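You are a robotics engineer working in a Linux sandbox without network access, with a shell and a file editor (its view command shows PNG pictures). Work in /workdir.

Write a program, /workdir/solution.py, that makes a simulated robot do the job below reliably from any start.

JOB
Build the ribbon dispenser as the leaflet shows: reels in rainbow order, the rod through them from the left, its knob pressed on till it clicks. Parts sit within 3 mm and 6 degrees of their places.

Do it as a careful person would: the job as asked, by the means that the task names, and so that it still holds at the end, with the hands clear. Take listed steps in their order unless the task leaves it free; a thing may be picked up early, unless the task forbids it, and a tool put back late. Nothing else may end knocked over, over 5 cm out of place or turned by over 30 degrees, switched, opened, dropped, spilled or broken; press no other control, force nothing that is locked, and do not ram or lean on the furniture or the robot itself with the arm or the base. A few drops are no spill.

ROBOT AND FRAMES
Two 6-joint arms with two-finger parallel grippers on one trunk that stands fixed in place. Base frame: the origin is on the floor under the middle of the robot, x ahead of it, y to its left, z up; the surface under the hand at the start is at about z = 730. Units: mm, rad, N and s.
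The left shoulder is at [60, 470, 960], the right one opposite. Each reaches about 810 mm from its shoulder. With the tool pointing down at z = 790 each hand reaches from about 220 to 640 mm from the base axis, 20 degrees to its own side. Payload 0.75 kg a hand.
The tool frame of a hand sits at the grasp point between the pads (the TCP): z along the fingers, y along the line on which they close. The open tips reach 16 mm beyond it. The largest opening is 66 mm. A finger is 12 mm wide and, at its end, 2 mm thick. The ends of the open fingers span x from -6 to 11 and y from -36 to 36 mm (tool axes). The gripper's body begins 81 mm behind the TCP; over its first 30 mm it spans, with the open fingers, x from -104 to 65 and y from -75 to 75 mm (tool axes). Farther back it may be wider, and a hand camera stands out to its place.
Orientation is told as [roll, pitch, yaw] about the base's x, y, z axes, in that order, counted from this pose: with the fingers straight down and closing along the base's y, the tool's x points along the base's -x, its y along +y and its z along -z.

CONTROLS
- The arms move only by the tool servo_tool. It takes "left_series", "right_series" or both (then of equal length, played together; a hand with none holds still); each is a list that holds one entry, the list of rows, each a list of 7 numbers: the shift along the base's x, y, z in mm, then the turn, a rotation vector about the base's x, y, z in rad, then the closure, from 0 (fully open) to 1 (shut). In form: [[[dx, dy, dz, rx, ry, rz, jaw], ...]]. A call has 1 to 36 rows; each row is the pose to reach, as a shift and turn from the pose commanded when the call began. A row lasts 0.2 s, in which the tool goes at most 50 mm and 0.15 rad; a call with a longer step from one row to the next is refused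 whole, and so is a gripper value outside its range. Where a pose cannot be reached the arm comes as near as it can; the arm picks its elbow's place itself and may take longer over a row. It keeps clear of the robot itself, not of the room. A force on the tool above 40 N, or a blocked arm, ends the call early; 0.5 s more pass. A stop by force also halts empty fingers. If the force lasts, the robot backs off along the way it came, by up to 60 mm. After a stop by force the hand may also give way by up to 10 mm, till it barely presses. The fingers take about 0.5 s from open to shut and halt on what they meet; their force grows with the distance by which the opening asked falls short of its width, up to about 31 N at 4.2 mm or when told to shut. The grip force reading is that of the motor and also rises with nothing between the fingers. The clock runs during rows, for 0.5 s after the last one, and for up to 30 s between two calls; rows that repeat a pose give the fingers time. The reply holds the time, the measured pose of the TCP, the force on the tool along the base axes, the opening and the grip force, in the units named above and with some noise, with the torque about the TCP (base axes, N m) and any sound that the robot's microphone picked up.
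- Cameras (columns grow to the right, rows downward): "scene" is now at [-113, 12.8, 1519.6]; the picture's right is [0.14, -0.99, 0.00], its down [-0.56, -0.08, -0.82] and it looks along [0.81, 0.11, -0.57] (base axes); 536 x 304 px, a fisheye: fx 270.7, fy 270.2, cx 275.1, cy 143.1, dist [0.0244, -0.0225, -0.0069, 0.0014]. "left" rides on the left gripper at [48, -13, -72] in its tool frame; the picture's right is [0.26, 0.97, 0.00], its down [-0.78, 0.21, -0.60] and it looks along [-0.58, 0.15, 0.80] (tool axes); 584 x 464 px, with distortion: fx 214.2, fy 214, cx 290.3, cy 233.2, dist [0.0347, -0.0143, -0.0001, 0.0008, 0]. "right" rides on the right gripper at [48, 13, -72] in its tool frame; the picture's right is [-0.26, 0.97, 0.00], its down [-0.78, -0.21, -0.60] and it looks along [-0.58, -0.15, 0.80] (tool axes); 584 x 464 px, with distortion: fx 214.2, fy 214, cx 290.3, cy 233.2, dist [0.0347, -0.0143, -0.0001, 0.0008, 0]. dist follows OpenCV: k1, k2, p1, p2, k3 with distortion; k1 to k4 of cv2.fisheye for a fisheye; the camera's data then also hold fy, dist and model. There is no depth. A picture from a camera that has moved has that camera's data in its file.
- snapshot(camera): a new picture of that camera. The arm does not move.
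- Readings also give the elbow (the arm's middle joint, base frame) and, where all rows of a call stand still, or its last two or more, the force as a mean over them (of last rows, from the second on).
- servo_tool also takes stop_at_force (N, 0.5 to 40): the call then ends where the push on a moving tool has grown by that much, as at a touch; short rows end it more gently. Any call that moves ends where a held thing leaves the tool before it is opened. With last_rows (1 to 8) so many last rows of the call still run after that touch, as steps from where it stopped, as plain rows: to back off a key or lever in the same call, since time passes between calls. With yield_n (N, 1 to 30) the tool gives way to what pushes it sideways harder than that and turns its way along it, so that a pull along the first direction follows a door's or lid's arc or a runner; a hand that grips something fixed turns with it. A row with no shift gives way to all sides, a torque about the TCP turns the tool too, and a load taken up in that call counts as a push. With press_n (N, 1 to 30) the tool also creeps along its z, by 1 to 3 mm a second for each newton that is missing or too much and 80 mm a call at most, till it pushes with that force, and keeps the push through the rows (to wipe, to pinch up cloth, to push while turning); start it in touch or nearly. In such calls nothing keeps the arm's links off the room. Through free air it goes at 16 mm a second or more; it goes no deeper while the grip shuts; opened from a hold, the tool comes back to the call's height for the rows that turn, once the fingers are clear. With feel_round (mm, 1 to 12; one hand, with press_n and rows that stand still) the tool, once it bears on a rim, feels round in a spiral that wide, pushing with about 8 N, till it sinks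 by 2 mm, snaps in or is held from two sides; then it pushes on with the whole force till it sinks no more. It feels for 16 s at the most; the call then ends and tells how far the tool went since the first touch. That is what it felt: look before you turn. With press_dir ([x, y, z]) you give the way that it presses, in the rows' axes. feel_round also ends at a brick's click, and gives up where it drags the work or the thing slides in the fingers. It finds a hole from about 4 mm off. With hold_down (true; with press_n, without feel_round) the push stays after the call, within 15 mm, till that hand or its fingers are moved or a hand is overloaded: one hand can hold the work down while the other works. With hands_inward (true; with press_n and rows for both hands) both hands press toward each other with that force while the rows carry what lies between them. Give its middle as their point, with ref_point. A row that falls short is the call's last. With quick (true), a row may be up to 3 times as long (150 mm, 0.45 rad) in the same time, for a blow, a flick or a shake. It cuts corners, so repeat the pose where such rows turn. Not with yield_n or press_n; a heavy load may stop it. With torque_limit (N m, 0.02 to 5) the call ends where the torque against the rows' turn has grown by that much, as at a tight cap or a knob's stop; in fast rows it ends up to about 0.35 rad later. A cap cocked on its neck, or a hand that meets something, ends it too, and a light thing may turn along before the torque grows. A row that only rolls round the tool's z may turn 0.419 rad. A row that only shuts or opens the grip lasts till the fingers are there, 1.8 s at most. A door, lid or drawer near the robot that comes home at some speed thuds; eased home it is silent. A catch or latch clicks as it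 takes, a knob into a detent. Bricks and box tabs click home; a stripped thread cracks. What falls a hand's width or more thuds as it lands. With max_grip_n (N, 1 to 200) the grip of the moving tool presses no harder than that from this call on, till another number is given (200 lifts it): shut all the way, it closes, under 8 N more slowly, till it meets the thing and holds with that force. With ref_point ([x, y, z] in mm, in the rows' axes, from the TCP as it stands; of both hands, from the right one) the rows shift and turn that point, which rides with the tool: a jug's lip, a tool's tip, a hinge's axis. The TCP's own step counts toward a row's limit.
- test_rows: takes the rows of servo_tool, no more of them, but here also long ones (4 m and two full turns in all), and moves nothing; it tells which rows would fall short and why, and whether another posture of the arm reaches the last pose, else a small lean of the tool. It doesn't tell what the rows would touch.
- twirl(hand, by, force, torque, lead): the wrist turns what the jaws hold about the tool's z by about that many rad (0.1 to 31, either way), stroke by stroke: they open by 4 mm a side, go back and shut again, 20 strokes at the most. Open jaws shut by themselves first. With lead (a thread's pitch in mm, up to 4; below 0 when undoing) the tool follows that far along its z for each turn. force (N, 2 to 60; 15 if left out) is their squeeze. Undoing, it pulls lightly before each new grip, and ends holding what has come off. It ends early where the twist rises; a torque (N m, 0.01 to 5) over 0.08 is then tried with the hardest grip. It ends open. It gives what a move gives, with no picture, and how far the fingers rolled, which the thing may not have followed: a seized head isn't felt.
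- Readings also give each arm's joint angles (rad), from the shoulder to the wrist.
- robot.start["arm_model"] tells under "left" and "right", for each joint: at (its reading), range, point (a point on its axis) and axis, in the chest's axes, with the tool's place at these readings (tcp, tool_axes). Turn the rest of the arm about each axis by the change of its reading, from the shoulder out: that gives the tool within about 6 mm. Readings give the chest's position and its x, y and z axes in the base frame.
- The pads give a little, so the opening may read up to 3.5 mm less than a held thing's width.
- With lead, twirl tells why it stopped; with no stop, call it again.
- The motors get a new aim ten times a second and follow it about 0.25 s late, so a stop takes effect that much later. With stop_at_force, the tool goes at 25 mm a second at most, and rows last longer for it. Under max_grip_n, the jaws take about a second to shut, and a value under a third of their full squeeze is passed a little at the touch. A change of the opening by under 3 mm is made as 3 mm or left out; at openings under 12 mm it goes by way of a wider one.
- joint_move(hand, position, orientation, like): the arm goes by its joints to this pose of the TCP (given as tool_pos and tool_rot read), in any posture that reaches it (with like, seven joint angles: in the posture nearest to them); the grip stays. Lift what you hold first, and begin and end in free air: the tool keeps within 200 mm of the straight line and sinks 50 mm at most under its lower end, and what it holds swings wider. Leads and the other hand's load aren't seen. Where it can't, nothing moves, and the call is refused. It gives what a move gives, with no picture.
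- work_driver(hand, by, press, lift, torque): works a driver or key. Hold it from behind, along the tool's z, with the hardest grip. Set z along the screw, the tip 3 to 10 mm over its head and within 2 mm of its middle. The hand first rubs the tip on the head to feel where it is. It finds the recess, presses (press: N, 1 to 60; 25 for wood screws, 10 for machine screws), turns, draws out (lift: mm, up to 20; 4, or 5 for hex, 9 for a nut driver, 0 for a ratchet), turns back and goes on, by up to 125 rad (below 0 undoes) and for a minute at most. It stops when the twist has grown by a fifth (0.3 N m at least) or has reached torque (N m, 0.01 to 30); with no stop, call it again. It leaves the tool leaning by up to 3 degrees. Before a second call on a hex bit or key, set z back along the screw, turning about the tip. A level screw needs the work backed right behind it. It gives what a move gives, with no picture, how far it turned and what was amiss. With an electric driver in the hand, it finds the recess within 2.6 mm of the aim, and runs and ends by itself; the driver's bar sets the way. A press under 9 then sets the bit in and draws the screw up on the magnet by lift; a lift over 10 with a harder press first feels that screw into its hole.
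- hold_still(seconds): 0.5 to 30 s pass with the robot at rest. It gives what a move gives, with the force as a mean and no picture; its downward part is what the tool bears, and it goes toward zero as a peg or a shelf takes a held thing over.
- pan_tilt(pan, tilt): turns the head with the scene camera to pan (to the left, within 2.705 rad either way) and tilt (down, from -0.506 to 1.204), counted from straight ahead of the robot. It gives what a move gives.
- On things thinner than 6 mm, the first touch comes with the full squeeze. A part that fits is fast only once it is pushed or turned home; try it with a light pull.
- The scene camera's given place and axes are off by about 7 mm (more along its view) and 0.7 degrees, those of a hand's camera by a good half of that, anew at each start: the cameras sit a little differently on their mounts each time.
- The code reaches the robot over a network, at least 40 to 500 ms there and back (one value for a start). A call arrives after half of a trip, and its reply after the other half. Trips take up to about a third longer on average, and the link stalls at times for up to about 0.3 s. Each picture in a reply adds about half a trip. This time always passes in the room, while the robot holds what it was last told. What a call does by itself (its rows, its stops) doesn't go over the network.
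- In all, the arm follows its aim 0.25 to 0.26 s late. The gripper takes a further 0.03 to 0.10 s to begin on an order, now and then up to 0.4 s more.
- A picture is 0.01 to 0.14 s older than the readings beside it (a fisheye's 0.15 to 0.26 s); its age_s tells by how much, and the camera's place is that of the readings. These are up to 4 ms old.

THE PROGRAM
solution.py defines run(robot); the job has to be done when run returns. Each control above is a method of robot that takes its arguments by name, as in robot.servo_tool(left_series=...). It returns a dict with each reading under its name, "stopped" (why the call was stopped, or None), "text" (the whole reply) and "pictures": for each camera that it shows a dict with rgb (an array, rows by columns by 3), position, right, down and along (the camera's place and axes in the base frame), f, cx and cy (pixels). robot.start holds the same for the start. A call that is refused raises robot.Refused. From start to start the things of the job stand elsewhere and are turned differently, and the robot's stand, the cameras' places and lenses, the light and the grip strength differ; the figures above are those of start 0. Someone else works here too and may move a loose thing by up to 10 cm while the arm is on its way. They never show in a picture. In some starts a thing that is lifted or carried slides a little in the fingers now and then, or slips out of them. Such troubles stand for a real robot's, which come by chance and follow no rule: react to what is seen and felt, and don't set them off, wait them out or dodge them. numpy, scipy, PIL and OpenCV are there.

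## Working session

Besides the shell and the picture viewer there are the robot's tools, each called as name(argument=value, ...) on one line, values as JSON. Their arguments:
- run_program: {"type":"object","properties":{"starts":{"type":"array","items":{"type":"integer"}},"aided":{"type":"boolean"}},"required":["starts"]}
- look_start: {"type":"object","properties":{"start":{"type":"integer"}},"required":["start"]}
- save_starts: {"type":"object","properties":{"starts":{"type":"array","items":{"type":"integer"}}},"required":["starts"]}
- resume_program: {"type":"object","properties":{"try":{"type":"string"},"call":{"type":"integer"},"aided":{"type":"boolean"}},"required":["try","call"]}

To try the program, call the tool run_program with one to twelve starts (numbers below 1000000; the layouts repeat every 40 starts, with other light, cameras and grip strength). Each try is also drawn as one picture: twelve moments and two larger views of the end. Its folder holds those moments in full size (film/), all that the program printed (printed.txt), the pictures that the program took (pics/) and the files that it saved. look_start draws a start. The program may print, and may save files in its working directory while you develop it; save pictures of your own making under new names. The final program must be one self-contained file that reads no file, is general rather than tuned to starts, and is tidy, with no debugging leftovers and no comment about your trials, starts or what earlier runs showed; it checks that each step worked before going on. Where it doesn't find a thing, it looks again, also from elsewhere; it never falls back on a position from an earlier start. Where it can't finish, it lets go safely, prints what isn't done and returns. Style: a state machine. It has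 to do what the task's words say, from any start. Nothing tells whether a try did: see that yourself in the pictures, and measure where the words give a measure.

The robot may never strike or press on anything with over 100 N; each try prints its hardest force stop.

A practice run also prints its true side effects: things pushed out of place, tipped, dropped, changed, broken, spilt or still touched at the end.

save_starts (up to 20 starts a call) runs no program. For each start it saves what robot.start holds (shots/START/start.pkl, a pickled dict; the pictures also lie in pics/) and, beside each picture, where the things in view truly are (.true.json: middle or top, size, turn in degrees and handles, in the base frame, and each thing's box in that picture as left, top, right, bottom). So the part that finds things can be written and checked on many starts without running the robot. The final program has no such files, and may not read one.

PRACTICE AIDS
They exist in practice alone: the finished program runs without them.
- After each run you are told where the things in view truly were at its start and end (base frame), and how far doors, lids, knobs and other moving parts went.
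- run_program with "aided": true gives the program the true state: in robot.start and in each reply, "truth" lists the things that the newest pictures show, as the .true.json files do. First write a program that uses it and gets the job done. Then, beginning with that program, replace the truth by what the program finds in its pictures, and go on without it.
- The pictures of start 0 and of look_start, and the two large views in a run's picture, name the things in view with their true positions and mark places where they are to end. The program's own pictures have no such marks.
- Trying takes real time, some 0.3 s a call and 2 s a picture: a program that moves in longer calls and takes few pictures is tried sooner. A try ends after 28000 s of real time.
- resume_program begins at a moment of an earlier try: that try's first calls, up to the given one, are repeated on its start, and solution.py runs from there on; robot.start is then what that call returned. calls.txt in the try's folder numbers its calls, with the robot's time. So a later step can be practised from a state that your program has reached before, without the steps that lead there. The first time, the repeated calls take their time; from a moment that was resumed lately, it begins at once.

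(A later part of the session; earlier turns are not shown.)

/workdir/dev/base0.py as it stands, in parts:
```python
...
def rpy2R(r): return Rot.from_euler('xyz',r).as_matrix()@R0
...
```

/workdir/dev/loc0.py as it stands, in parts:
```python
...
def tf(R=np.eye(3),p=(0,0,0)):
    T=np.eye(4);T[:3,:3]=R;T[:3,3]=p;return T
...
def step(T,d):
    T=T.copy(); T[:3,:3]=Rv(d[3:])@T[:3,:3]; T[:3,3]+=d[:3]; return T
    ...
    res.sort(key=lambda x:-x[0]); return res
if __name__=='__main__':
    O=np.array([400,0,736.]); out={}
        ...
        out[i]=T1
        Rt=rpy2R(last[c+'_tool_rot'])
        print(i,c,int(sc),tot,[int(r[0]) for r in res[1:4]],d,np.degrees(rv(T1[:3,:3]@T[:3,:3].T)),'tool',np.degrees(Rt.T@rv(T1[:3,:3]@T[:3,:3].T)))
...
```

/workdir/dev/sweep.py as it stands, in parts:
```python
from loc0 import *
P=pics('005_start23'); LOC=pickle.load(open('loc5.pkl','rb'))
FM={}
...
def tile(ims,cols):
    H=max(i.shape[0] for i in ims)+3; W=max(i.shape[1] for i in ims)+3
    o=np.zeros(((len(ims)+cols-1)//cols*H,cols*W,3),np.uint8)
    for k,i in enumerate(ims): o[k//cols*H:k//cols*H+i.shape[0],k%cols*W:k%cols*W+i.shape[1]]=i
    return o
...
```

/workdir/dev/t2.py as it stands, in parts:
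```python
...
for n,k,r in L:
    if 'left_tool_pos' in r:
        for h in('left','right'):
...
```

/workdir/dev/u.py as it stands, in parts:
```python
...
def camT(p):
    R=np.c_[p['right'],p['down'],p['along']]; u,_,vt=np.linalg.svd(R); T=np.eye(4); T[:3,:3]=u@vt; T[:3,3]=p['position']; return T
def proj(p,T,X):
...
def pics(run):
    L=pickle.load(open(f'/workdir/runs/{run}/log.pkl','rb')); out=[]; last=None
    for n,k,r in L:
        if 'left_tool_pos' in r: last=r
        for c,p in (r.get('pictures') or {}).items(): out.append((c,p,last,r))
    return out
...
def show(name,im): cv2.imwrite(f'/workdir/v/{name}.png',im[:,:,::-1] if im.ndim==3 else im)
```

View /workdir/v/a.png

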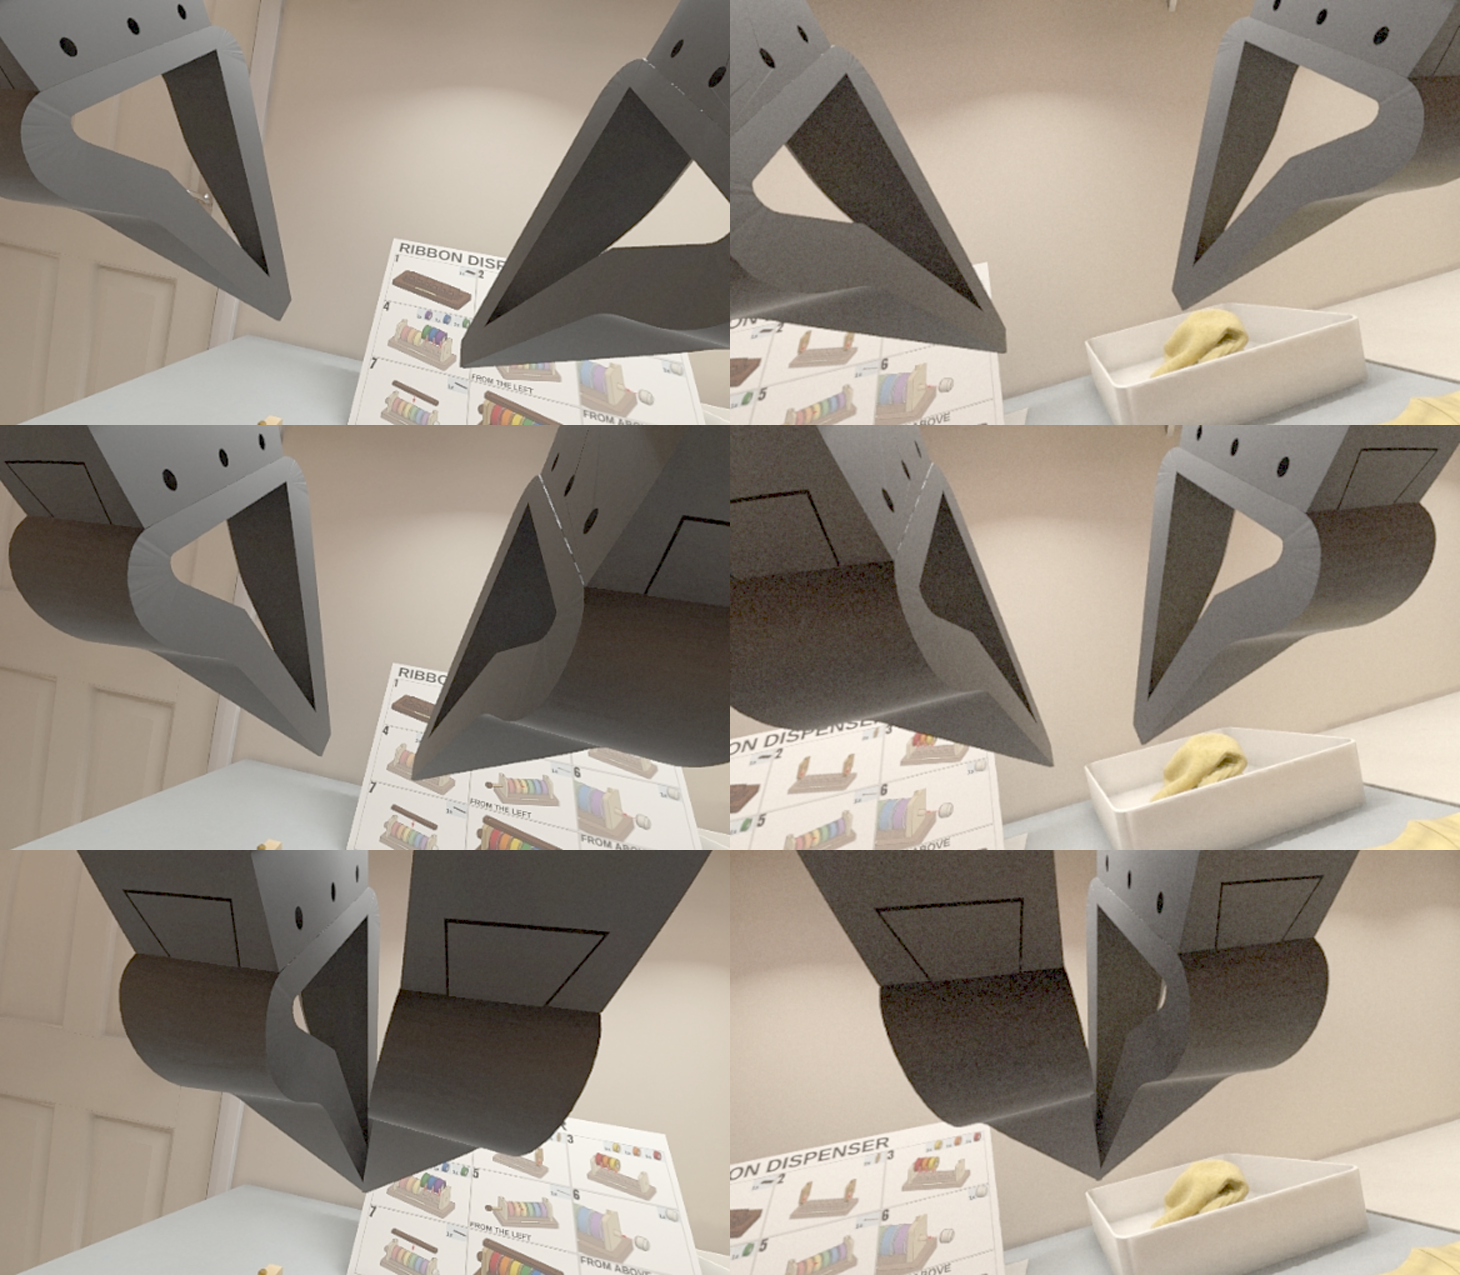

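```bash
cd /workdir/dev; cat > t4.py <<'EOF'
from loc0 import *
from sweep import tile
P=pics('006_start23')
def nomcam(h):
    out=[]
    for s in range(40):
        st=pickle.load(open(f'/workdir/shots/{s}/start.pkl','rb'))
        out.append(np.linalg.inv(tf(rpy2R(st[h+'_tool_rot']),st[h+'_tool_pos']))@camT(st['pictures'][h]))
    return np.mean(out,0)
NC={h:nomcam(h) for h in('left','right')}
for h in NC: print(np.round(NC[h],4).tolist())
def face(p,T,y,s=5):
    xs=np.arange(-35,45,1/s); zs=np.arange(-85,22,1/s); X=np.stack(np.broadcast_arrays(xs[None],np.array(float(y)),zs[:,None]),-1)
    uv=proj(p,T,X).astype(np.float32); m=(255*(cv2.remap(p['rgb'],uv[...,0],uv[...,1],cv2.INTER_CUBIC)/255.)**.45).astype(np.uint8)
    for k in range(-30,45,10): m[::4,(k+35)*s]=(0,255,255); cv2.putText(m,str(k),((k+35)*s,12),0,.4,(0,255,255))
    for k in range(-80,22,10): m[(k+85)*s,::4]=(0,255,255); cv2.putText(m,str(k),(0,(k+85)*s),0,.4,(0,255,255))
    return m
if __name__=='__main__':
    show('a',tile([face(P[i][1],NC[P[i][0]],y) for i,y in[(3,33),(3,-33),(5,16.5),(9,33),(9,-33),(11,-16.5)]],3))
EOF
python3 t4.py
```

```text
[[0.256, -0.7758, -0.5767, 48.1476], [0.9667, 0.2055, 0.1527, -13.0452], [-0.0, -0.5965, 0.8026, -72.1223], [0.0, 0.0, 0.0, 1.0]]
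[[-0.2559, -0.7758, -0.5767, 48.8559], [0.9667, -0.2054, -0.1527, 12.4326], [0.0001, -0.5966, 0.8026, -72.2207], [0.0, 0.0, 0.0, 1.0]]
```

View /workdir/v/a.png

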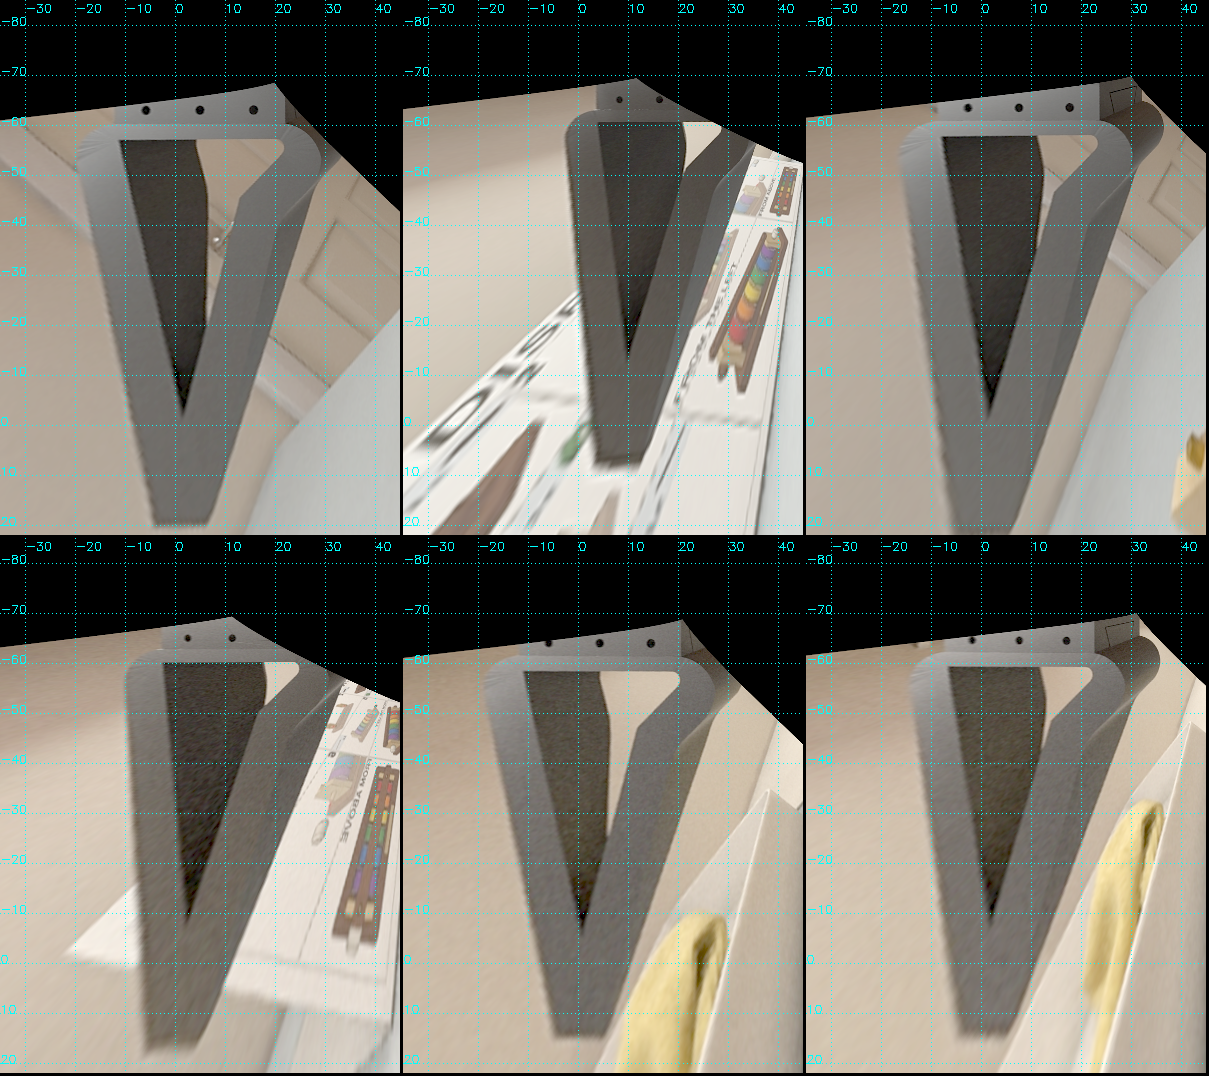

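```bash
cd /workdir/dev; cat > t5.py <<'EOF'
from t4 import *
from scipy.optimize import least_squares
obs={(3,0,0,1):dict(A=(291,299),B=(280,320),C=(268,276),D=(217,50),S1=(181,12),S2=(133,26),S3=(68,46),K=(150,219),M=(165,169),N=(82,135)),
(3,0,0,-1):dict(A=(461,340),B=(461,368),C=(490,325),D=(630,87),S1=(677,48),S2=(718,76),K=(600,313)),
(5,0,425,1):dict(A=(329,732),B=(321,756),C=(315,711),D=(287,482),S1=(262,441),S2=(224,458),S3=(169,479),K=(237,660),M=(243,606),G1=(6,462),G2=(84,464),G3=(110,524),G4=(51,518),H1=(145,529),H2=(22,516)),
(5,0,425,-1):dict(A=(418,752),B=(413,779),C=(432,735),D=(530,500),S1=(554,464),S2=(570,486),S3=(590,521),K=(483,714),M=(497,652),G2=(683,517),G3=(646,593),H1=(584,586)),
(7,0,850,1):dict(C=(367,1146),D=(367,915),S1=(356,873),S2=(332,892),S3=(298,917),B=(365,1191),K=(322,1103),M=(335,1049),G1=(124,891),G2=(233,901),G3=(240,966),G4=(164,957),H1=(279,971),H2=(136,953)),
(7,0,850,-1):dict(G1=(607,933),G2=(446,920),G3=(448,995),G4=(548,1004),H1=(400,989),H2=(601,1013)),
(9,730,0,1):dict(A=(1005,327),B=(1006,353),C=(981,311),D=(846,72),S1=(803,34),S2=(768,57),K=(873,286),M=(862,223)),
(9,730,0,-1):dict(A=(1171,290),B=(1181,311),C=(1195,268),D=(1245,41),S1=(1277,2),S2=(1321,16),S3=(1382,35),K=(1298,207),M=(1290,156)),
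(11,730,425,1):dict(A=(1050,740),B=(1053,766),C=(1035,722),D=(942,489),S1=(919,449),S2=(906,469),S3=(888,500),K=(984,690),M=(974,630),G2=(808,492),G3=(839,564),H1=(896,561)),
(11,730,425,-1):dict(A=(1133,720),B=(1141,744),C=(1148,699),D=(1178,471),S1=(1199,431),S2=(1234,446),S3=(1283,466),K=(1219,645),M=(1215,591),G1=(1436,450),G2=(1362,450),G3=(1338,509),G4=(1395,505),H1=(1305,513),H2=(1420,502))}
names=sorted({k for o in obs.values() for k in o}-{'N'})
def res(x,pr=False):
    C={h:step(NC[h],x[6*i:6*i+6]) for i,h in enumerate(NC)}; V=dict(zip(names,x[12:].reshape(-1,3))); r=[]
    for (i,ox,oy,s),o in obs.items():
        h,p,last,_=P[i]; w=last[h+'_gripper_width']
        for k,(a,b) in o.items():
            if k not in V: continue
            uv=np.array([583-((a-ox+.5)/1.25-.5),463-((b-oy+.5)/1.25-.5)]); X=V[k]*[1,s,1]+[0,s*w/2,0]
            e=proj(p,C[h],X)-uv; r+=list(e)
            if pr and np.abs(e).max()>1.5: print(i,s,k,e)
    r+=list(x[:12]/np.tile([3,3,3,.005,.005,.005],2))+[(V['A'][2]+V['B'][2]-32)*3,(V['A'][0]+V['B'][0])*3]
    if pr:
        for k in V: print(k,V[k])
        print(x[:12].reshape(2,6)*[1,1,1,57,57,57])
    return np.array(r)
x=np.r_[np.zeros(12),np.tile([0,3,-30.],len(names))]
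x=least_squares(res,x,loss='soft_l1').x; print(res(x,1).std())
EOF
python3 t5.py | tail -n +3
```

```text
3 1 K [-4.92 -1.46]
3 -1 C [1.61 0.43]
3 -1 K [-0.32  1.94]
5 1 A [-1.51 -0.97]
5 1 S1 [-1.76 -0.67]
5 1 S2 [-1.99  0.29]
5 1 S3 [-2.76 -0.51]
5 1 K [ 1.34 -1.6 ]
5 1 M [-2.2  -1.79]
5 1 H2 [-2.91  0.27]
5 -1 A [ 1.64 -0.8 ]
5 -1 D [ 1.05 -2.04]
5 -1 S1 [-0.15  1.95]
7 1 C [ 1.86 -0.86]
7 1 G2 [2.74 0.52]
7 1 G3 [ 1.89 -0.12]
7 1 G4 [-2.07  0.12]
7 -1 G4 [-0.15 -1.98]
9 1 A [1.51 1.3 ]
9 1 C [1.8  1.66]
9 1 K [-1.64  1.52]
9 -1 C [0.81 2.43]
11 1 G2 [-2.64  0.24]
11 1 G3 [-1.85 -0.5 ]
11 -1 A [ 1.06 -2.12]
11 -1 D [ 2.93 -0.24]
11 -1 S1 [ 1.76 -0.88]
11 -1 S2 [ 1.86 -0.57]
11 -1 S3 [ 1.87 -0.48]
11 -1 K [-2.67 -0.85]
11 -1 M [ 1.65 -2.26]
A [-4.74 -0.13 15.18]
B [ 4.76  0.33 16.81]
C [-0.64  1.9  -3.45]
D [-19.82   6.85 -55.39]
G1 [ 17.13  21.41 -64.79]
G2 [ 17.47   9.73 -64.84]
G3 [ 17.37  11.33 -59.32]
G4 [ 17.44  20.1  -59.3 ]
H1 [ 17.4    6.55 -59.26]
H2 [ 17.41  24.44 -59.25]
K [ 15.68   5.4  -37.88]
M [  8.29   5.01 -44.2 ]
S1 [-13.67   6.85 -61.98]
S2 [ -2.31   7.12 -61.89]
S3 [  9.7    7.08 -61.95]
[[-2.99  2.75  0.29  0.26 -0.25 -0.04]
 [ 0.21 -1.59  0.48 -0.48  0.21 -0.78]]
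1.081239930422562
```

```bash
mkdir -p /workdir/src; cd /workdir/src; cat > a_geometry.py <<'EOF'
"""Builds the ribbon dispenser with two arms.

All planning is done in the board frame: its origin lies on the mat under the middle of the
dispenser's base, x points away from the robot, y to the left along the rod, z up (mm, rad).
Each hand's camera is located by fitting a model of the kit to its picture; that corrects the
arm's readings and shows how a part sits in the fingers. A state machine runs the leaflet's steps.
"""
import itertools

import cv2
import numpy as np
from scipy.ndimage import gaussian_filter1d
from scipy.spatial import ConvexHull
from scipy.spatial.transform import Rotation

X, Y, Z = np.eye(3)


# ---------------------------------------------------------------- geometry

def unit(v):
    v = np.asarray(v, float)
    return v / (np.linalg.norm(v, axis=-1, keepdims=True) + 1e-12)


def turn(vector):
    """Rotation matrix of a rotation vector."""
    return cv2.Rodrigues(np.asarray(vector, float))[0]


def turn_vector(matrix):
    return Rotation.from_matrix(matrix).as_rotvec()


def pose(position=(0, 0, 0), rotation=None):
    result = np.eye(4)
    result[:3, 3] = position
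    if rotation is not None:
        result[:3, :3] = rotation
    return result


def inverse(frame):
    return pose(-frame[:3, :3].T @ frame[:3, 3], frame[:3, :3].T)


def carry(frame, points):
    return np.asarray(points, float) @ frame[:3, :3].T + frame[:3, 3]


def shifted(frame, shift):
    return pose(frame[:3, 3] + shift, frame[:3, :3])


def nudged(frame, change):
    """The frame moved by a shift and a turn about its own origin, both in the outer axes."""
    return pose(frame[:3, 3] + change[:3], turn(change[3:]) @ frame[:3, :3])


def difference(goal, frame):
    """The change that nudges a frame onto the goal."""
    return np.r_[goal[:3, 3] - frame[:3, 3], turn_vector(goal[:3, :3] @ frame[:3, :3].T)]


def between(first, last, share):
    return nudged(first, share * difference(last, first))


def turned_about(frame, point, vector):
    return pose(point, turn(vector)) @ pose(-np.asarray(point, float)) @ frame


def skew(v):
    return np.array([[0, -v[2], v[1]], [v[2], 0, -v[0]], [-v[1], v[0], 0]])


def both(rotation):
    """The 6 x 6 matrix that turns a shift and a turn together."""
    return np.kron(np.eye(2), rotation)


def spread(shift, angle, rotation=np.eye(3)):
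    """Covariance of a pose from deviations in mm and degrees along the given axes."""
    sigma = np.r_[np.broadcast_to(shift, 3), np.radians(np.broadcast_to(angle, 3))]
    return both(rotation) @ np.diag(sigma ** 2) @ both(rotation).T


def degrees_between(a, b):
    return np.degrees(np.arccos(np.clip(np.dot(unit(a), unit(b)), -1, 1)))
EOF
cat > b_model.py <<'EOF'


# ---------------------------------------------------------------- the kit, as convex pieces

COLOURS = {
    "mat": (112, 112, 116), "walnut": (135, 92, 72), "maple": (215, 178, 125), "brass": (185, 140, 55),
    "label": (235, 210, 160), "white": (225, 218, 210), "hollow": (45, 32, 26), "bore": (120, 114, 108),
    "red": (200, 45, 50), "orange": (230, 120, 40), "yellow": (225, 190, 55), "green": (65, 150, 70),
    "blue": (55, 105, 190), "purple": (130, 65, 165), "black": (25, 24, 24),
}
RAINBOW = ("red", "orange", "yellow", "green", "blue", "purple")
MAT = (-190, 130, -340, 380)
GRID_PITCH = 20
BASE_TOP = 16.0
CHEEK_Y = 76.5
TAB_DEPTH = 10.0
CHEEK_TOP = 74.0
PEG_TIP = 83.0
BORE_HEIGHT = 39.0
ROD_HEIGHT = BASE_TOP - TAB_DEPTH + BORE_HEIGHT
SHAFT_LENGTH = 176.0
REEL_REST = 43.5
POCKET_PITCH = 22.5


class Piece:
    """A convex solid of one colour: its bounding planes and sample points along its edges."""

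    def __init__(self, points, colour, step=2.0, traced=True):
        self.colour = colour
        hull = ConvexHull(np.asarray(points, float))
        corners, faces = hull.points, hull.equations
        self.corners = corners[hull.vertices]
        self.planes = faces[np.unique(np.round(faces, 4) + 0.0, axis=0, return_index=True)[1]]
        self.middle = (corners.min(0) + corners.max(0)) / 2
        self.radius = np.linalg.norm(corners - self.middle, axis=1).max()
        samples = [np.empty((0, 12))]
        for i, k in np.ndindex(hull.neighbors.shape if traced else (0, 0)):
            j = hull.neighbors[i, k]
            if j < i or faces[i, :3] @ faces[j, :3] > 0.9999:
                continue
            a, b = corners[np.delete(hull.simplices[i], k)]
            length = np.linalg.norm(b - a)
            if length > 0.5:
                count = max(1, round(length / step))
                spots = a + (np.arange(count)[:, None] + 0.5) / count * (b - a)
                rest = np.r_[(b - a) / length, faces[i, :3], faces[j, :3]]
                samples.append(np.c_[spots, np.tile(rest, (count, 1))])
        self.edges = np.vstack(samples)


def block(x, y, z, colour, **options):
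    return Piece(list(itertools.product(x, y, z)), colour, **options)


def prism(outline, axis, ends, colour, **options):
    return Piece([np.insert(np.array(p, float), axis, e) for p in outline for e in ends], colour, **options)


def lathe(profile, axis, colour, centre=(0, 0), sides=24):
    """A solid of revolution from (place along the axis, radius) pairs."""
    angles = np.arange(sides) * 2 * np.pi / sides
    ring = np.c_[np.cos(angles), np.sin(angles)] * (1 + 3.3 / sides ** 2)
    return Piece([np.insert(centre + r * p, axis, e) for e, r in profile for p in ring], colour)


def arc(u, v, radius, quarter):
    angles = (quarter + np.linspace(0, 1, 5)) * np.pi / 2
    return list(np.c_[u + radius * np.cos(angles), v + radius * np.sin(angles)])


def rounded(half_u, half_v, radius):
    u, v = half_u - radius, half_v - radius
    return arc(u, v, radius, 0) + arc(-u, v, radius, 1) + arc(-u, -v, radius, 2) + arc(u, -v, radius, 3)


def disc(half_length, radius, axis, colour, centre=(0, 0), sides=20):
    return lathe([(-half_length, radius), (half_length, radius)], axis, colour, centre, sides)


class Shape:
    """A rigid set of pieces."""

    def __init__(self, pieces):
        self.pieces = pieces
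        self.edges = np.vstack([p.edges for p in pieces])
        self.owner = np.concatenate([np.full(len(p.edges), i) for i, p in enumerate(pieces)])
        self.middles = np.array([p.middle for p in pieces])
        self.radii = np.array([p.radius for p in pieces])
        self.corners = np.vstack([p.corners for p in pieces])
        self.colours = np.array([COLOURS[p.colour] for p in pieces], float)


REEL_STANDS = [(x, y) for x in (-25, 75) for y in (-180, -240, -300)]
CHEEK_STANDS = [(75, 230), (75, 310)]
ROD_STAND = (-96, 346, 17)
KNOB_STAND = (-129, -230.5, 11)
SIGNS = (-1, 1)


def board_shape():
    pieces = [block(MAT[:2], MAT[2:], (-6, 0), "mat", step=5)]
    for a, b in itertools.product(SIGNS, SIGNS):
        pieces.append(block((a * 24.5, a * 50.5), (b * 95.5, b * 103.5), (0, 7.8), "maple"))
        pieces.append(block((a * 42.5, a * 50.5), (b * 77.5, b * 95.5), (0, 7.8), "maple"))
        for x, y in CHEEK_STANDS:
            pieces.append(block((x + a * 14, x + a * 24), (y + b * 5.6, y + b * 11.6), (0, 10), "maple"))
    for a in SIGNS:
        for y in (200, 300):
            x = ROD_STAND[0]
            pieces.append(block((x + a * 6, x + a * 12.3), (y - 5, y + 5), (0, 17), "maple"))
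        x, y = KNOB_STAND[0], KNOB_STAND[1] - 9.5
        pieces.append(block((x + a * 8.5, x + a * 12.5), (y - 12, y + 12), (0, 2.8), "maple"))
        for x, y in REEL_STANDS:
            wedge = [(x + a * u, z) for u, z in ((9, 0), (25.5, 0), (25.5, 13), (21.5, 13))]
            pieces.append(prism(wedge, 1, (y - 13, y + 13), "maple"))
            pieces.append(block((x - 11, x + 11), (y + a * 10.2, y + a * 13), (0, 12), "maple"))
    return Shape(pieces)


def base_shape():
    pieces = [prism(rounded(42, 95, 7), 2, (0, BASE_TOP), "walnut"),
              block((-39, -30), (-30, 30), (BASE_TOP, 16.7), "label")]
    for a in SIGNS:
        pieces.append(block((-18.4, 18.4), (a * 71.1, a * 81.9), (15.9, BASE_TOP + 0.02), "hollow"))
        wedge = [(a * x, z) for x, z in ((12, 16), (25.4, 16), (25.4, 29), (21.3, 29), (12, 18))]
        pieces.append(prism(wedge, 1, (-69, 69), "walnut"))
    for y in (np.arange(7) - 3) * POCKET_PITCH:
        fin = [(y - 1.5, 16), (y + 1.5, 16), (y - 1.5, 30), (y + 1.5, 30), (y - 0.3, 32), (y + 0.3, 32)]
        pieces.append(prism(fin, 0, (-17, 17), "walnut", traced=False))
    return Shape(pieces)


def cheek_shape():
    """Origin in the middle of the tab's end."""
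    top = CHEEK_TOP - 6
    outline = [(-27, TAB_DEPTH), (27, TAB_DEPTH)] + arc(21, top, 6, 0) + arc(-21, top, 6, 1)
    return Shape([prism(outline, 1, (-5, 5), "maple"),
                  block((-18, 18), (-5, 5), (0, TAB_DEPTH), "maple"),
                  lathe([(CHEEK_TOP, 3), (PEG_TIP - 1.2, 3), (PEG_TIP, 2)], 2, "brass", sides=16),
                  disc(5.02, 5.6, 1, "hollow", (0, BORE_HEIGHT), 16)])


def reel_shape(colour):
    flanges = [lathe([(a * 7.5, 25), (a * 9, 25)], 1, "white", sides=48) for a in SIGNS]
    return Shape(flanges + [disc(7.5, 23.8, 1, colour, sides=36), disc(9.02, 22, 1, colour, sides=36),
                            disc(9.04, 13, 1, "white"), disc(9.06, 8.3, 1, "bore")])


def rod_shape():
    """Origin under the head; the shaft runs along -y."""
    shaft = [(0, 5), (1.5 - SHAFT_LENGTH, 5), (-SHAFT_LENGTH, 3.8)]
    return Shape([lathe(shaft, 1, "maple"), lathe([(0, 8), (2, 11), (13, 11), (18, 7)], 1, "walnut")])


def knob_shape():
    """Origin in the mouth of its hole, which faces +y."""
    return Shape([lathe([(0, 8), (-3, 11), (-14, 11), (-19, 7)], 1, "white"),
                  lathe([(0.02, 5.2), (-1, 5.2)], 1, "bore", sides=16)])


def rail_shape():
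    holes = [disc(5.02, 3.4, 2, "hollow", (0, a * CHEEK_Y), 16) for a in SIGNS]
    return Shape([prism(rounded(11, 88, 5), 2, (-5, 5), "walnut")] + holes)


def finger_shape(side):
    """One finger in the tool's axes, with its tip's inner face at y = 0."""
    sections = [(16.3, -5.2, 5.2, 0, 2), (-38, -21.5, 17, 5, 18), (-52, -25.5, 22, 6, 25), (-60, -22, 20, 6.5, 25)]
    blade = [(x, side * y, z) for z, *r in sections for x in r[:2] for y in r[2:]]
    return Shape([Piece(blade, "black", traced=False),
                  block((-20, 18), (side * 6.5, side * 25), (-82, -60), "black", traced=False)])


BOARD, BASE, CHEEK, ROD, KNOB, RAIL = (board_shape(), base_shape(), cheek_shape(), rod_shape(),
                                       knob_shape(), rail_shape())
REELS = {colour: reel_shape(colour) for colour in RAINBOW}
FINGERS = {side: finger_shape(side) for side in SIGNS}
EOF
cat > c_vision.py <<'EOF'


# ---------------------------------------------------------------- seeing

def cast(eye, rays, bodies):
    """First hit of unit rays on (shape, pose) bodies: its distance, body, colour and normal."""
    reach = np.full(len(rays), np.inf)
    which = np.full(len(rays), -1)
    colour = np.zeros((len(rays), 3))
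    normal = np.zeros((len(rays), 3))
    for number, (shape, frame) in enumerate(bodies):
        origin, local = carry(inverse(frame), eye), rays @ frame[:3, :3]
        offsets = shape.middles - origin
        along = offsets @ local.T
        beyond = ((offsets ** 2).sum(1) - shape.radii ** 2)[:, None]
        close = (beyond < 0) | ((along > 0) & (along ** 2 > beyond))
        for i in np.flatnonzero(close.any(1)):
            planes, chosen = shape.pieces[i].planes, np.flatnonzero(close[i])
            slope = local[chosen] @ planes[:, :3].T + 1e-12
            cross = -(planes[:, :3] @ origin + planes[:, 3]) / slope
            entries = np.where(slope < 0, cross, -np.inf)
            face, entry = entries.argmax(1), entries.max(1)
            hit = (entry < np.where(slope > 0, cross, np.inf).min(1)) & (entry > 0) & (entry < reach[chosen])
            chosen = chosen[hit]
            reach[chosen], which[chosen], colour[chosen] = entry[hit], number, shape.colours[i]
            normal[chosen] = planes[face[hit], :3] @ frame[:3, :3].T
    return reach, which, colour, normal


def tint(rgb):
    """Hue and saturation as a vector that does not depend on brightness."""
    logs = np.log(np.maximum(rgb, 0) + 8.0)
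    return logs - logs.mean(-1, keepdims=True)


class View:
    """A picture with its lens. Image points are those of an ideal pinhole camera, counted from its axis."""

    def __init__(self, picture):
        self.rgb = np.asarray(picture["rgb"], np.float32)
        self.f = picture["f"]
        self.scale = np.array([picture["f"], picture["fy"]])
        self.centre = np.array([picture["cx"], picture["cy"]])
        self.dist = np.asarray(picture["dist"], float)
        self.fisheye = picture["model"] == "fisheye"
        u, _, vt = np.linalg.svd(np.c_[picture["right"], picture["down"], picture["along"]])
        self.given = pose(picture["position"], u @ vt)
        self.pose = None
        self.covariance = None

    def pixels(self, points):
        flat, k = points / self.f, self.dist
        x, y = flat[..., 0], flat[..., 1]
        r2 = x * x + y * y
        if self.fisheye:
            r = np.sqrt(r2) + 1e-9
            t = np.arctan(r)
            bent = flat * (t * (1 + k[0] * t ** 2 + k[1] * t ** 4 + k[2] * t ** 6 + k[3] * t ** 8) / r)[..., None]
        else:
            capped = np.minimum(r2, 3.6)
            gain = 1 + k[0] * capped + k[1] * capped ** 2 + k[4] * capped ** 3
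            bent = np.stack([x * gain + 2 * k[2] * x * y + k[3] * (r2 + 2 * x * x),
                             y * gain + k[2] * (r2 + 2 * y * y) + 2 * k[3] * x * y], -1)
        return bent * self.scale + self.centre

    def project(self, points):
        """Image points and depths of points in the board frame."""
        local = (points - self.pose[:3, 3]) @ self.pose[:3, :3]
        return self.f * local[..., :2] / np.maximum(local[..., 2:], 1e-3), local[..., 2]

    def rays(self, points):
        return unit(np.c_[points, np.full(len(points), self.f)]) @ self.pose[:3, :3].T

    def shows(self, points, depth, margin=5):
        pixels = self.pixels(np.clip(points, -2000, 2000))
        inside = (pixels > margin) & (pixels < np.array(self.rgb.shape[1::-1]) - 1 - margin)
        return inside.all(-1) & (depth > 8)

    def sample(self, points):
        pixels = self.pixels(points).astype(np.float32)
        grid = pixels.reshape(len(points), -1, 2)
        found = cv2.remap(self.rgb, grid, None, cv2.INTER_LINEAR, borderMode=cv2.BORDER_REPLICATE)
        return found.reshape(*pixels.shape[:-1], 3)

    def across(self, points, tangents):
        """Image points, image normals and depths of samples on edges."""
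        spots, depth = self.project(points)
        way = unit(self.project(points + 0.05 * tangents)[0] - spots)
        return spots, np.c_[-way[:, 1], way[:, 0]], depth

    def profiles(self, spots, normals, reach, length):
        """Colours along each normal in half pixels, averaged along the edge."""
        offsets = np.arange(-reach, reach + 0.1, 0.5)
        ways = np.c_[normals[:, 1], -normals[:, 0]]
        along = np.linspace(-length, length, 2 * round(length) + 1)
        points = (spots[:, None, None] + offsets[:, None, None] * normals[:, None, None]
                  + along[:, None] * ways[:, None, None])
        return offsets, self.sample(points).mean(2)

    def pull(self, points, normals):
        """How far each image point moves along its normal per mm that its point moves."""
        spots, depth = self.project(points)
        local = np.c_[self.f * normals, -(spots * normals).sum(1)] / np.maximum(depth, 1)[:, None]
        return local @ self.pose[:3, :3].T


def peaks(offsets, response, floor):
    """Local maxima of each row: their places to a fraction of a pixel, and their heights."""
    a, b, c = response[:, :-2], response[:, 1:-1], response[:, 2:]
    found = (b > a) & (b >= c) & (b > floor)
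    places = offsets[1:-1] + 0.25 * (a - c) / np.minimum(a - 2 * b + c, -1e-9) * found
    return places, b * found


class Traces:
    """Samples on the model's lines in one view, each with the lines in the picture that it may match."""

    def __init__(self, points, spots, normals, places, merits):
        order = np.argsort(-merits * np.exp(-(places / max(np.abs(places).max(initial=1), 1)) ** 2), axis=1)[:, :4]
        self.points, self.normals = points, normals
        self.places = np.take_along_axis(places, order, 1) + (spots * normals).sum(1)[:, None]
        self.merits = np.take_along_axis(merits, order, 1)

    def match(self, view, points, width):
        """Each sample's way to its best line in pixels, and the weight of that match."""
        gaps = self.places - (view.project(points)[0] * self.normals).sum(1)[:, None]
        weights = self.merits / (1 + (gaps / width) ** 2) ** 2
        best = weights.argmax(1)[:, None]
        return np.take_along_axis(gaps, best, 1)[:, 0], np.take_along_axis(weights, best, 1)[:, 0]


def no_traces():
    return Traces(np.empty((0, 3)), np.empty((0, 2)), np.empty((0, 2)), np.empty((0, 4)), np.empty((0, 4)))


def thinned(spots, normals, cell):
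    """Indices of one sample per image cell and direction."""
    heading = np.round(np.arctan2(normals[:, 1], normals[:, 0]) * 4 / np.pi) % 4
    keys = np.c_[np.floor(spots / cell), heading] @ [8192, 4, 1]
    return np.unique(keys, return_index=True)[1]


def edge_traces(view, traced, bodies, reach, cell=3.0):
    """Traces of the visible edges of the bodies with the given indices."""
    eye, rows = view.pose[:3, 3], []
    for number in traced:
        shape, frame = bodies[number]
        edges = shape.edges
        sight = unit(carry(inverse(frame), eye) - edges[:, :3])
        first, second = (sight * edges[:, 6:9]).sum(1), (sight * edges[:, 9:]).sum(1)
        sharp = (edges[:, 6:9] * edges[:, 9:]).sum(1) < 0.87
        keep = ((first * second < 0) | (sharp & (first > 0))) & (np.abs((sight * edges[:, 3:6]).sum(1)) < 0.96)
        rows.append(np.c_[carry(frame, edges[keep, :3]), edges[keep, 3:6] @ frame[:3, :3].T])
    rows = np.vstack(rows)
    spots, normals, depth = view.across(rows[:, :3], rows[:, 3:])
    keep = view.shows(spots, depth)
    points, spots, normals = rows[keep, :3], spots[keep], normals[keep]
    distance = np.linalg.norm(points - eye, axis=1)
    keep = cast(eye, view.rays(spots), bodies)[0] > distance - 1.5
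    keep = np.flatnonzero(keep)[thinned(spots[keep], normals[keep], cell)]
    if len(keep) == 0:
        return no_traces()
    points, spots, normals, distance = points[keep], spots[keep], normals[keep], distance[keep]

    steps = np.array([-3.2, -1.0, 1.0, 3.2])
    beside = (spots[:, None] + steps[:, None] * normals[:, None]).reshape(-1, 2)
    far, _, colour, facing = (a.reshape(len(spots), 4, -1) for a in cast(eye, view.rays(beside), bodies))
    finger = (colour == COLOURS["black"]).all(2) & (far[..., 0] < distance[:, None] + 3)
    unknown = np.isinf(far[:, 1:3, 0]).any(1)
    shade = colour * (0.75 + 0.25 * facing[..., 2:])
    hue = np.where(unknown[:, None], 0, tint(colour[:, 2]) - tint(colour[:, 1]))
    light = np.where(unknown, 0, np.log((shade[:, 2].sum(1) + 1) / (shade[:, 1].sum(1) + 1)))
    distinct = (colour[:, 1] != colour[:, 2]).any(1)
    crease = (facing[:, 1] * facing[:, 2]).sum(1) < 0.6
    crowded = (colour[:, 0] != colour[:, 1]).any(1) | (colour[:, 2] != colour[:, 3]).any(1)
    trust = np.where(distinct, 1.0, 0.4 * crease) * np.where(crowded, 0.35, 1.0) * ~finger.any(1)
    keep = trust > 0
    if not keep.any():
        return no_traces()
    points, spots, normals, hue, light, trust = (a[keep] for a in (points, spots, normals, hue, light, trust))

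    offsets, colours = view.profiles(spots, normals, reach + 3, 1.5)
    slope = 2 * gaussian_filter1d(colours, 1.6, axis=1, order=1, mode="nearest")
    relative = (slope / (colours + 8))[:, 1:-1]
    places, heights = peaks(offsets, np.linalg.norm(slope, axis=2), 1.5)
    strength = np.linalg.norm(relative, axis=2)
    merits = (heights > 0) * (np.abs(places) <= reach) * strength ** 2 / (strength ** 2 + 0.07 ** 2)
    hue_size = np.linalg.norm(hue, axis=1)[:, None]
    hue_seen = (relative * unit(hue)[:, None]).sum(2) / (hue_size * 0.06 + 1e-9)
    merits *= np.where(hue_size > 0.2, np.clip(hue_seen, 0.05, 1), 1)
    merits *= np.where((np.abs(light) > 0.55)[:, None] & (relative.sum(2) * light[:, None] < 0), 0.25, 1)
    return Traces(points, spots, normals, places, merits * trust[:, None])


def grid_samples():
    xs, ys = (np.arange(low + GRID_PITCH, high - 1, GRID_PITCH) for low, high in (MAT[:2], MAT[2:]))
    parts = (0.28 * GRID_PITCH, 0.5 * GRID_PITCH, 0.72 * GRID_PITCH)
    along_y = [(x, y + d, 0, *Y) for x in xs for y in ys[:-1] for d in parts]
    return np.array(along_y + [(x + d, y, 0, *X) for x in xs[:-1] for y in ys for d in parts])


GRID = grid_samples()


def grid_traces(view, bodies, reach):
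    """Traces of the thin lines on the mat."""
    points, tangents = GRID[:, :3], GRID[:, 3:]
    spots, normals, depth = view.across(points, tangents)
    pitch = np.abs((view.pull(points, normals) * np.cross(tangents, Z)).sum(1)) * GRID_PITCH
    keep = np.flatnonzero(view.shows(spots, depth, 8) & (pitch > 9))
    keep = keep[thinned(spots[keep], normals[keep], 6)]
    beside = (spots[keep, None] + np.array([-4, 4])[:, None] * normals[keep, None]).reshape(-1, 2)
    colour = cast(view.pose[:3, 3], view.rays(beside), bodies)[2].reshape(-1, 2, 3)
    keep = keep[(colour == COLOURS["mat"]).all((1, 2))]
    if len(keep) == 0:
        return no_traces()
    offsets, colours = view.profiles(spots[keep], normals[keep], reach + 5, 3.5)
    grey = np.log(colours.mean(2) + 8)
    places, heights = peaks(offsets, -4 * gaussian_filter1d(grey, 2.6, axis=1, order=2, mode="nearest"), 0.002)
    smooth = gaussian_filter1d(grey, 1.5, axis=1, mode="nearest")
    even = np.abs(np.roll(smooth, 7, 1) - np.roll(smooth, -7, 1))[:, 1:-1] < 0.1
    within = np.abs(places) <= np.minimum(reach, pitch[keep, None] / 2)
    merits = even * within * heights ** 2 / (heights ** 2 + 0.008 ** 2)
    return Traces(points[keep], spots[keep], normals[keep], places, merits)


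def solve(frame, prior, covariance, terms, reach, rounds=4):
    """Robust least squares for one pose; terms(frame, width) gives the rows, gaps and weights of the matches."""
    stiffness = np.linalg.inv(covariance)
    for width in np.geomspace(max(0.45 * reach, 0.7), max(0.2 * reach, 0.7), rounds):
        rows, gaps, weights = terms(frame, width)
        weights = weights / (1.3 * width) ** 2
        information = rows.T @ (rows * weights[:, None]) + stiffness
        change = np.linalg.solve(information, rows.T @ (gaps * weights) + stiffness @ difference(prior, frame))
        frame = nudged(frame, change)
    return frame, np.linalg.inv(information)


def fit_camera(view, bodies, fixed, prior, covariance, reaches, start=None):
    """Sets the view's pose from the mat's lines and the fixed bodies; returns the score and share of matches."""
    view.pose = prior if start is None else start
    for reach in reaches:
        sets = [edge_traces(view, fixed, bodies, reach, 3.0 if reach < 5 else 6.0)]
        if reach < 10:
            sets.append(grid_traces(view, bodies, reach))

        def terms(frame, width):
            view.pose = frame
            parts = []
            for traces in sets:
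                pull = -view.pull(traces.points, traces.normals)
                rows = np.c_[pull, np.cross(traces.points - frame[:3, 3], pull)]
                parts.append((rows, *traces.match(view, traces.points, width)))
            return [np.concatenate(column) for column in zip(*parts)]

        view.pose, view.covariance = solve(view.pose, prior, covariance, terms, reach)
    matched = [traces.match(view, traces.points, 1.0)[1].sum() for traces in sets]
    return sum(matched), matched[0] / (sets[0].merits.max(1, initial=0).sum() + 5)


def fit_body(shape, sights, prior, covariance, reaches, start=None):
    """Pose of a shape from (view, other bodies, carrier pose) sights, in the frame of its carrier.

    Returns the pose, its covariance, and the score and share of matches."""
    frame = prior if start is None else start
    for reach in reaches:
        sets = []
        for view, bodies, carrier in sights:
            traces = edge_traces(view, [0], [(shape, carrier @ frame)] + bodies, reach, 2.0)
            sets.append((view, carrier, traces, carry(inverse(carrier @ frame), traces.points)))

        def terms(frame, width):
            parts = []
            for view, carrier, traces, local in sets:
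                points = carry(carrier @ frame, local)
                pull = view.pull(points, traces.normals) @ carrier[:3, :3]
                rows = np.c_[pull, np.cross(local @ frame[:3, :3].T, pull)]
                parts.append((rows, *traces.match(view, points, width)))
            return [np.concatenate(column) for column in zip(*parts)]

        frame, result = solve(frame, prior, covariance, terms, reach)
    score = terms(frame, 1.0)[2].sum()
    return frame, result, score, score / (sum(traces.trust for _, _, traces, _ in sets) + 3)
EOF
python3 - <<'EOF'
import re
s=open('/workdir/src/c_vision.py').read()
s=s.replace("def __init__(self, points, spots, normals, places, merits):","def __init__(self, points, spots, normals, places, merits, trust=0.0):")
s=s.replace("self.points, self.normals = points, normals\n","self.points, self.normals, self.trust = points, normals, trust\n")
s=s.replace("merits * trust[:, None])","merits * trust[:, None], trust.sum())")
s=s.replace("matched[0] / (sets[0].merits.max(1, initial=0).sum() + 5)","matched[0] / (sets[0].trust + 5)")
open('/workdir/src/c_vision.py','w').write(s)
EOF
cd ../dev; cat > lib.py <<'EOF'
import glob, pickle, json, time, sys, os
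for _f in sorted(glob.glob('/workdir/src/[a-y]_*.py')): exec(compile(open(_f).read(),_f,'exec'))
np.set_printoptions(precision=2,suppress=True,linewidth=170)
def pics(run):
    L=pickle.load(open(glob.glob(f'/workdir/runs/{run}*/log.pkl')[0],'rb')); out=[]; last=None
    for n,k,r in L:
        if 'left_tool_pos' in r: last=r
        for c,p in (r.get('pictures') or {}).items(): out.append((c,p,last,r))
    return out
def show(name,im): cv2.imwrite(f'/workdir/v/{name}.png',np.clip(im,0,255).astype(np.uint8)[:,:,::-1])
def tile(ims,cols):
    H=max(i.shape[0] for i in ims)+3; W=max(i.shape[1] for i in ims)+3
    o=np.zeros(((len(ims)+cols-1)//cols*H,cols*W,3),np.uint8)
    for k,i in enumerate(ims): o[k//cols*H:k//cols*H+i.shape[0],k%cols*W:k%cols*W+i.shape[1]]=i
    return o
def overlay(view,sets,box=None,s=2,g=0.7,flip=True):
    im=(255*(view.rgb/255)**g).astype(np.uint8); H,W=im.shape[:2]
    if flip: im=im[::-1,::-1]
    x0,y0,x1,y1=box or (0,0,W,H)
    im=cv2.copyMakeBorder(np.ascontiguousarray(im),400,400,400,400,0)
    im=cv2.resize(im[400+y0:400+y1,400+x0:400+x1],None,fx=s,fy=s,interpolation=cv2.INTER_CUBIC)
    for t in sets:
        if not len(t.points): continue
        gap,w=t.match(view,t.points,1.0); px=view.pixels(view.project(t.points)[0])
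        if flip: px=[W-1,H-1]-px
        for p,gp,ww in zip((px-[x0,y0]+.5)*s-.5,gap,w):
            c=(0,255,0) if abs(gp)<.5 and ww>.03 else (255,255,0) if abs(gp)<1.2 and ww>.01 else (255,0,0)
            cv2.circle(im,(int(p[0]*8),int(p[1]*8)),8,c,-1,cv2.LINE_AA,3)
    return im
def around(view,point,r):
    p=[583,463]-view.pixels(view.project(np.array([point],float))[0])[0]; x,y=int(p[0]),int(p[1]); return (x-r,y-r,x+r,y+r)
def kit(rail=None):
    b=[(BOARD,pose()),(BASE,pose())]+[(CHEEK,pose((x,y,0))) for x,y in CHEEK_STANDS]+[(ROD,pose(ROD_STAND)),(KNOB,pose(KNOB_STAND))]
    b+=[(REELS[c],pose((x,y,27))) for c,(x,y) in zip(['yellow','blue','orange','green','red','purple'],REEL_STANDS)]
    if rail is not None: b.append((RAIL,pose((rail[0],rail[1],5),turn([0,0,np.radians(rail[2]+90)]))))
    return b
NC={'left':np.array([[0.256,-0.7758,-0.5767,48.15],[0.9667,0.2055,0.1527,-13.05],[0,-0.5965,0.8026,-72.12],[0,0,0,1]]),
'right':np.array([[-0.256,-0.7758,-0.5767,48.86],[0.9667,-0.2055,-0.1527,12.43],[0,-0.5965,0.8026,-72.22],[0,0,0,1]])}
for _h in NC: _u,_s,_v=np.linalg.svd(NC[_h][:3,:3]); NC[_h][:3,:3]=_u@_v
def fingers(tool,w): return [(FINGERS[s],tool@pose((0,s*w/2,0))) for s in SIGNS]
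EOF
cat > t6.py <<'EOF'
from lib import *
P=pics('005'); LOC=pickle.load(open('loc5.pkl','rb'))
M={'left':nudged(NC['left'],np.array([-3,2.75,.3,0,0,0])),'right':nudged(NC['right'],np.array([.2,-1.6,.5,0,0,0]))}
ims=[]
for i in [3,5,13,35,52,58]:
    c,p,_,_=P[i]; v=View(p); B=kit((-82,8,-96)); n=len(B); B+=fingers(LOC[i]@inverse(M[c]),66)
    t=time.time(); sc=fit_camera(v,B,range(n),LOC[i],spread(3,1),(4,2)); dt=time.time()-t
    print(i,sc,difference(v.pose,LOC[i])*[1,1,1,57,57,57],np.sqrt(np.diag(v.covariance))*[1,1,1,57,57,57],dt)
    ims.append(overlay(v,[edge_traces(v,range(n),B,2),grid_traces(v,B,2)],(60,140,560,464),1.45))
show('a',tile(ims,2))
EOF
python3 t6.py
```

```text
3 (np.float64(564.0260013659843), np.float64(0.6893757587982324)) [-0.33 -0.48 -0.12  0.1  -0.11  0.04] [0.28 0.17 0.21 0.04 0.1  0.03] 0.08976507186889648
5 (np.float64(698.5881920383249), np.float64(0.7216543883902979)) [-0.14  0.01  0.13 -0.03 -0.01 -0.03] [0.13 0.11 0.09 0.03 0.05 0.02] 0.10219001770019531
13 (np.float64(985.4450303307722), np.float64(0.6680756308623229)) [-0.01 -0.13 -0.06  0.03  0.01  0.02] [0.1  0.08 0.06 0.02 0.03 0.02] 0.1386549472808838
35 (np.float64(929.9848576550578), np.float64(0.671123230925651)) [-0.31 -0.43 -0.36  0.04 -0.12  0.02] [0.08 0.1  0.1  0.02 0.04 0.02] 0.17858409881591797
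52 (np.float64(1205.926437195165), np.float64(0.6385734529767033)) [-0.14 -0.35 -0.06  0.05 -0.01 -0.01] [0.11 0.08 0.07 0.02 0.04 0.01] 0.2248702049255371
58 (np.float64(1055.635031979708), np.float64(0.597796194412687)) [ 0.02 -0.24 -0.01  0.02  0.05  0.01] [0.11 0.06 0.1  0.02 0.04 0.02] 0.1883232593536377
```

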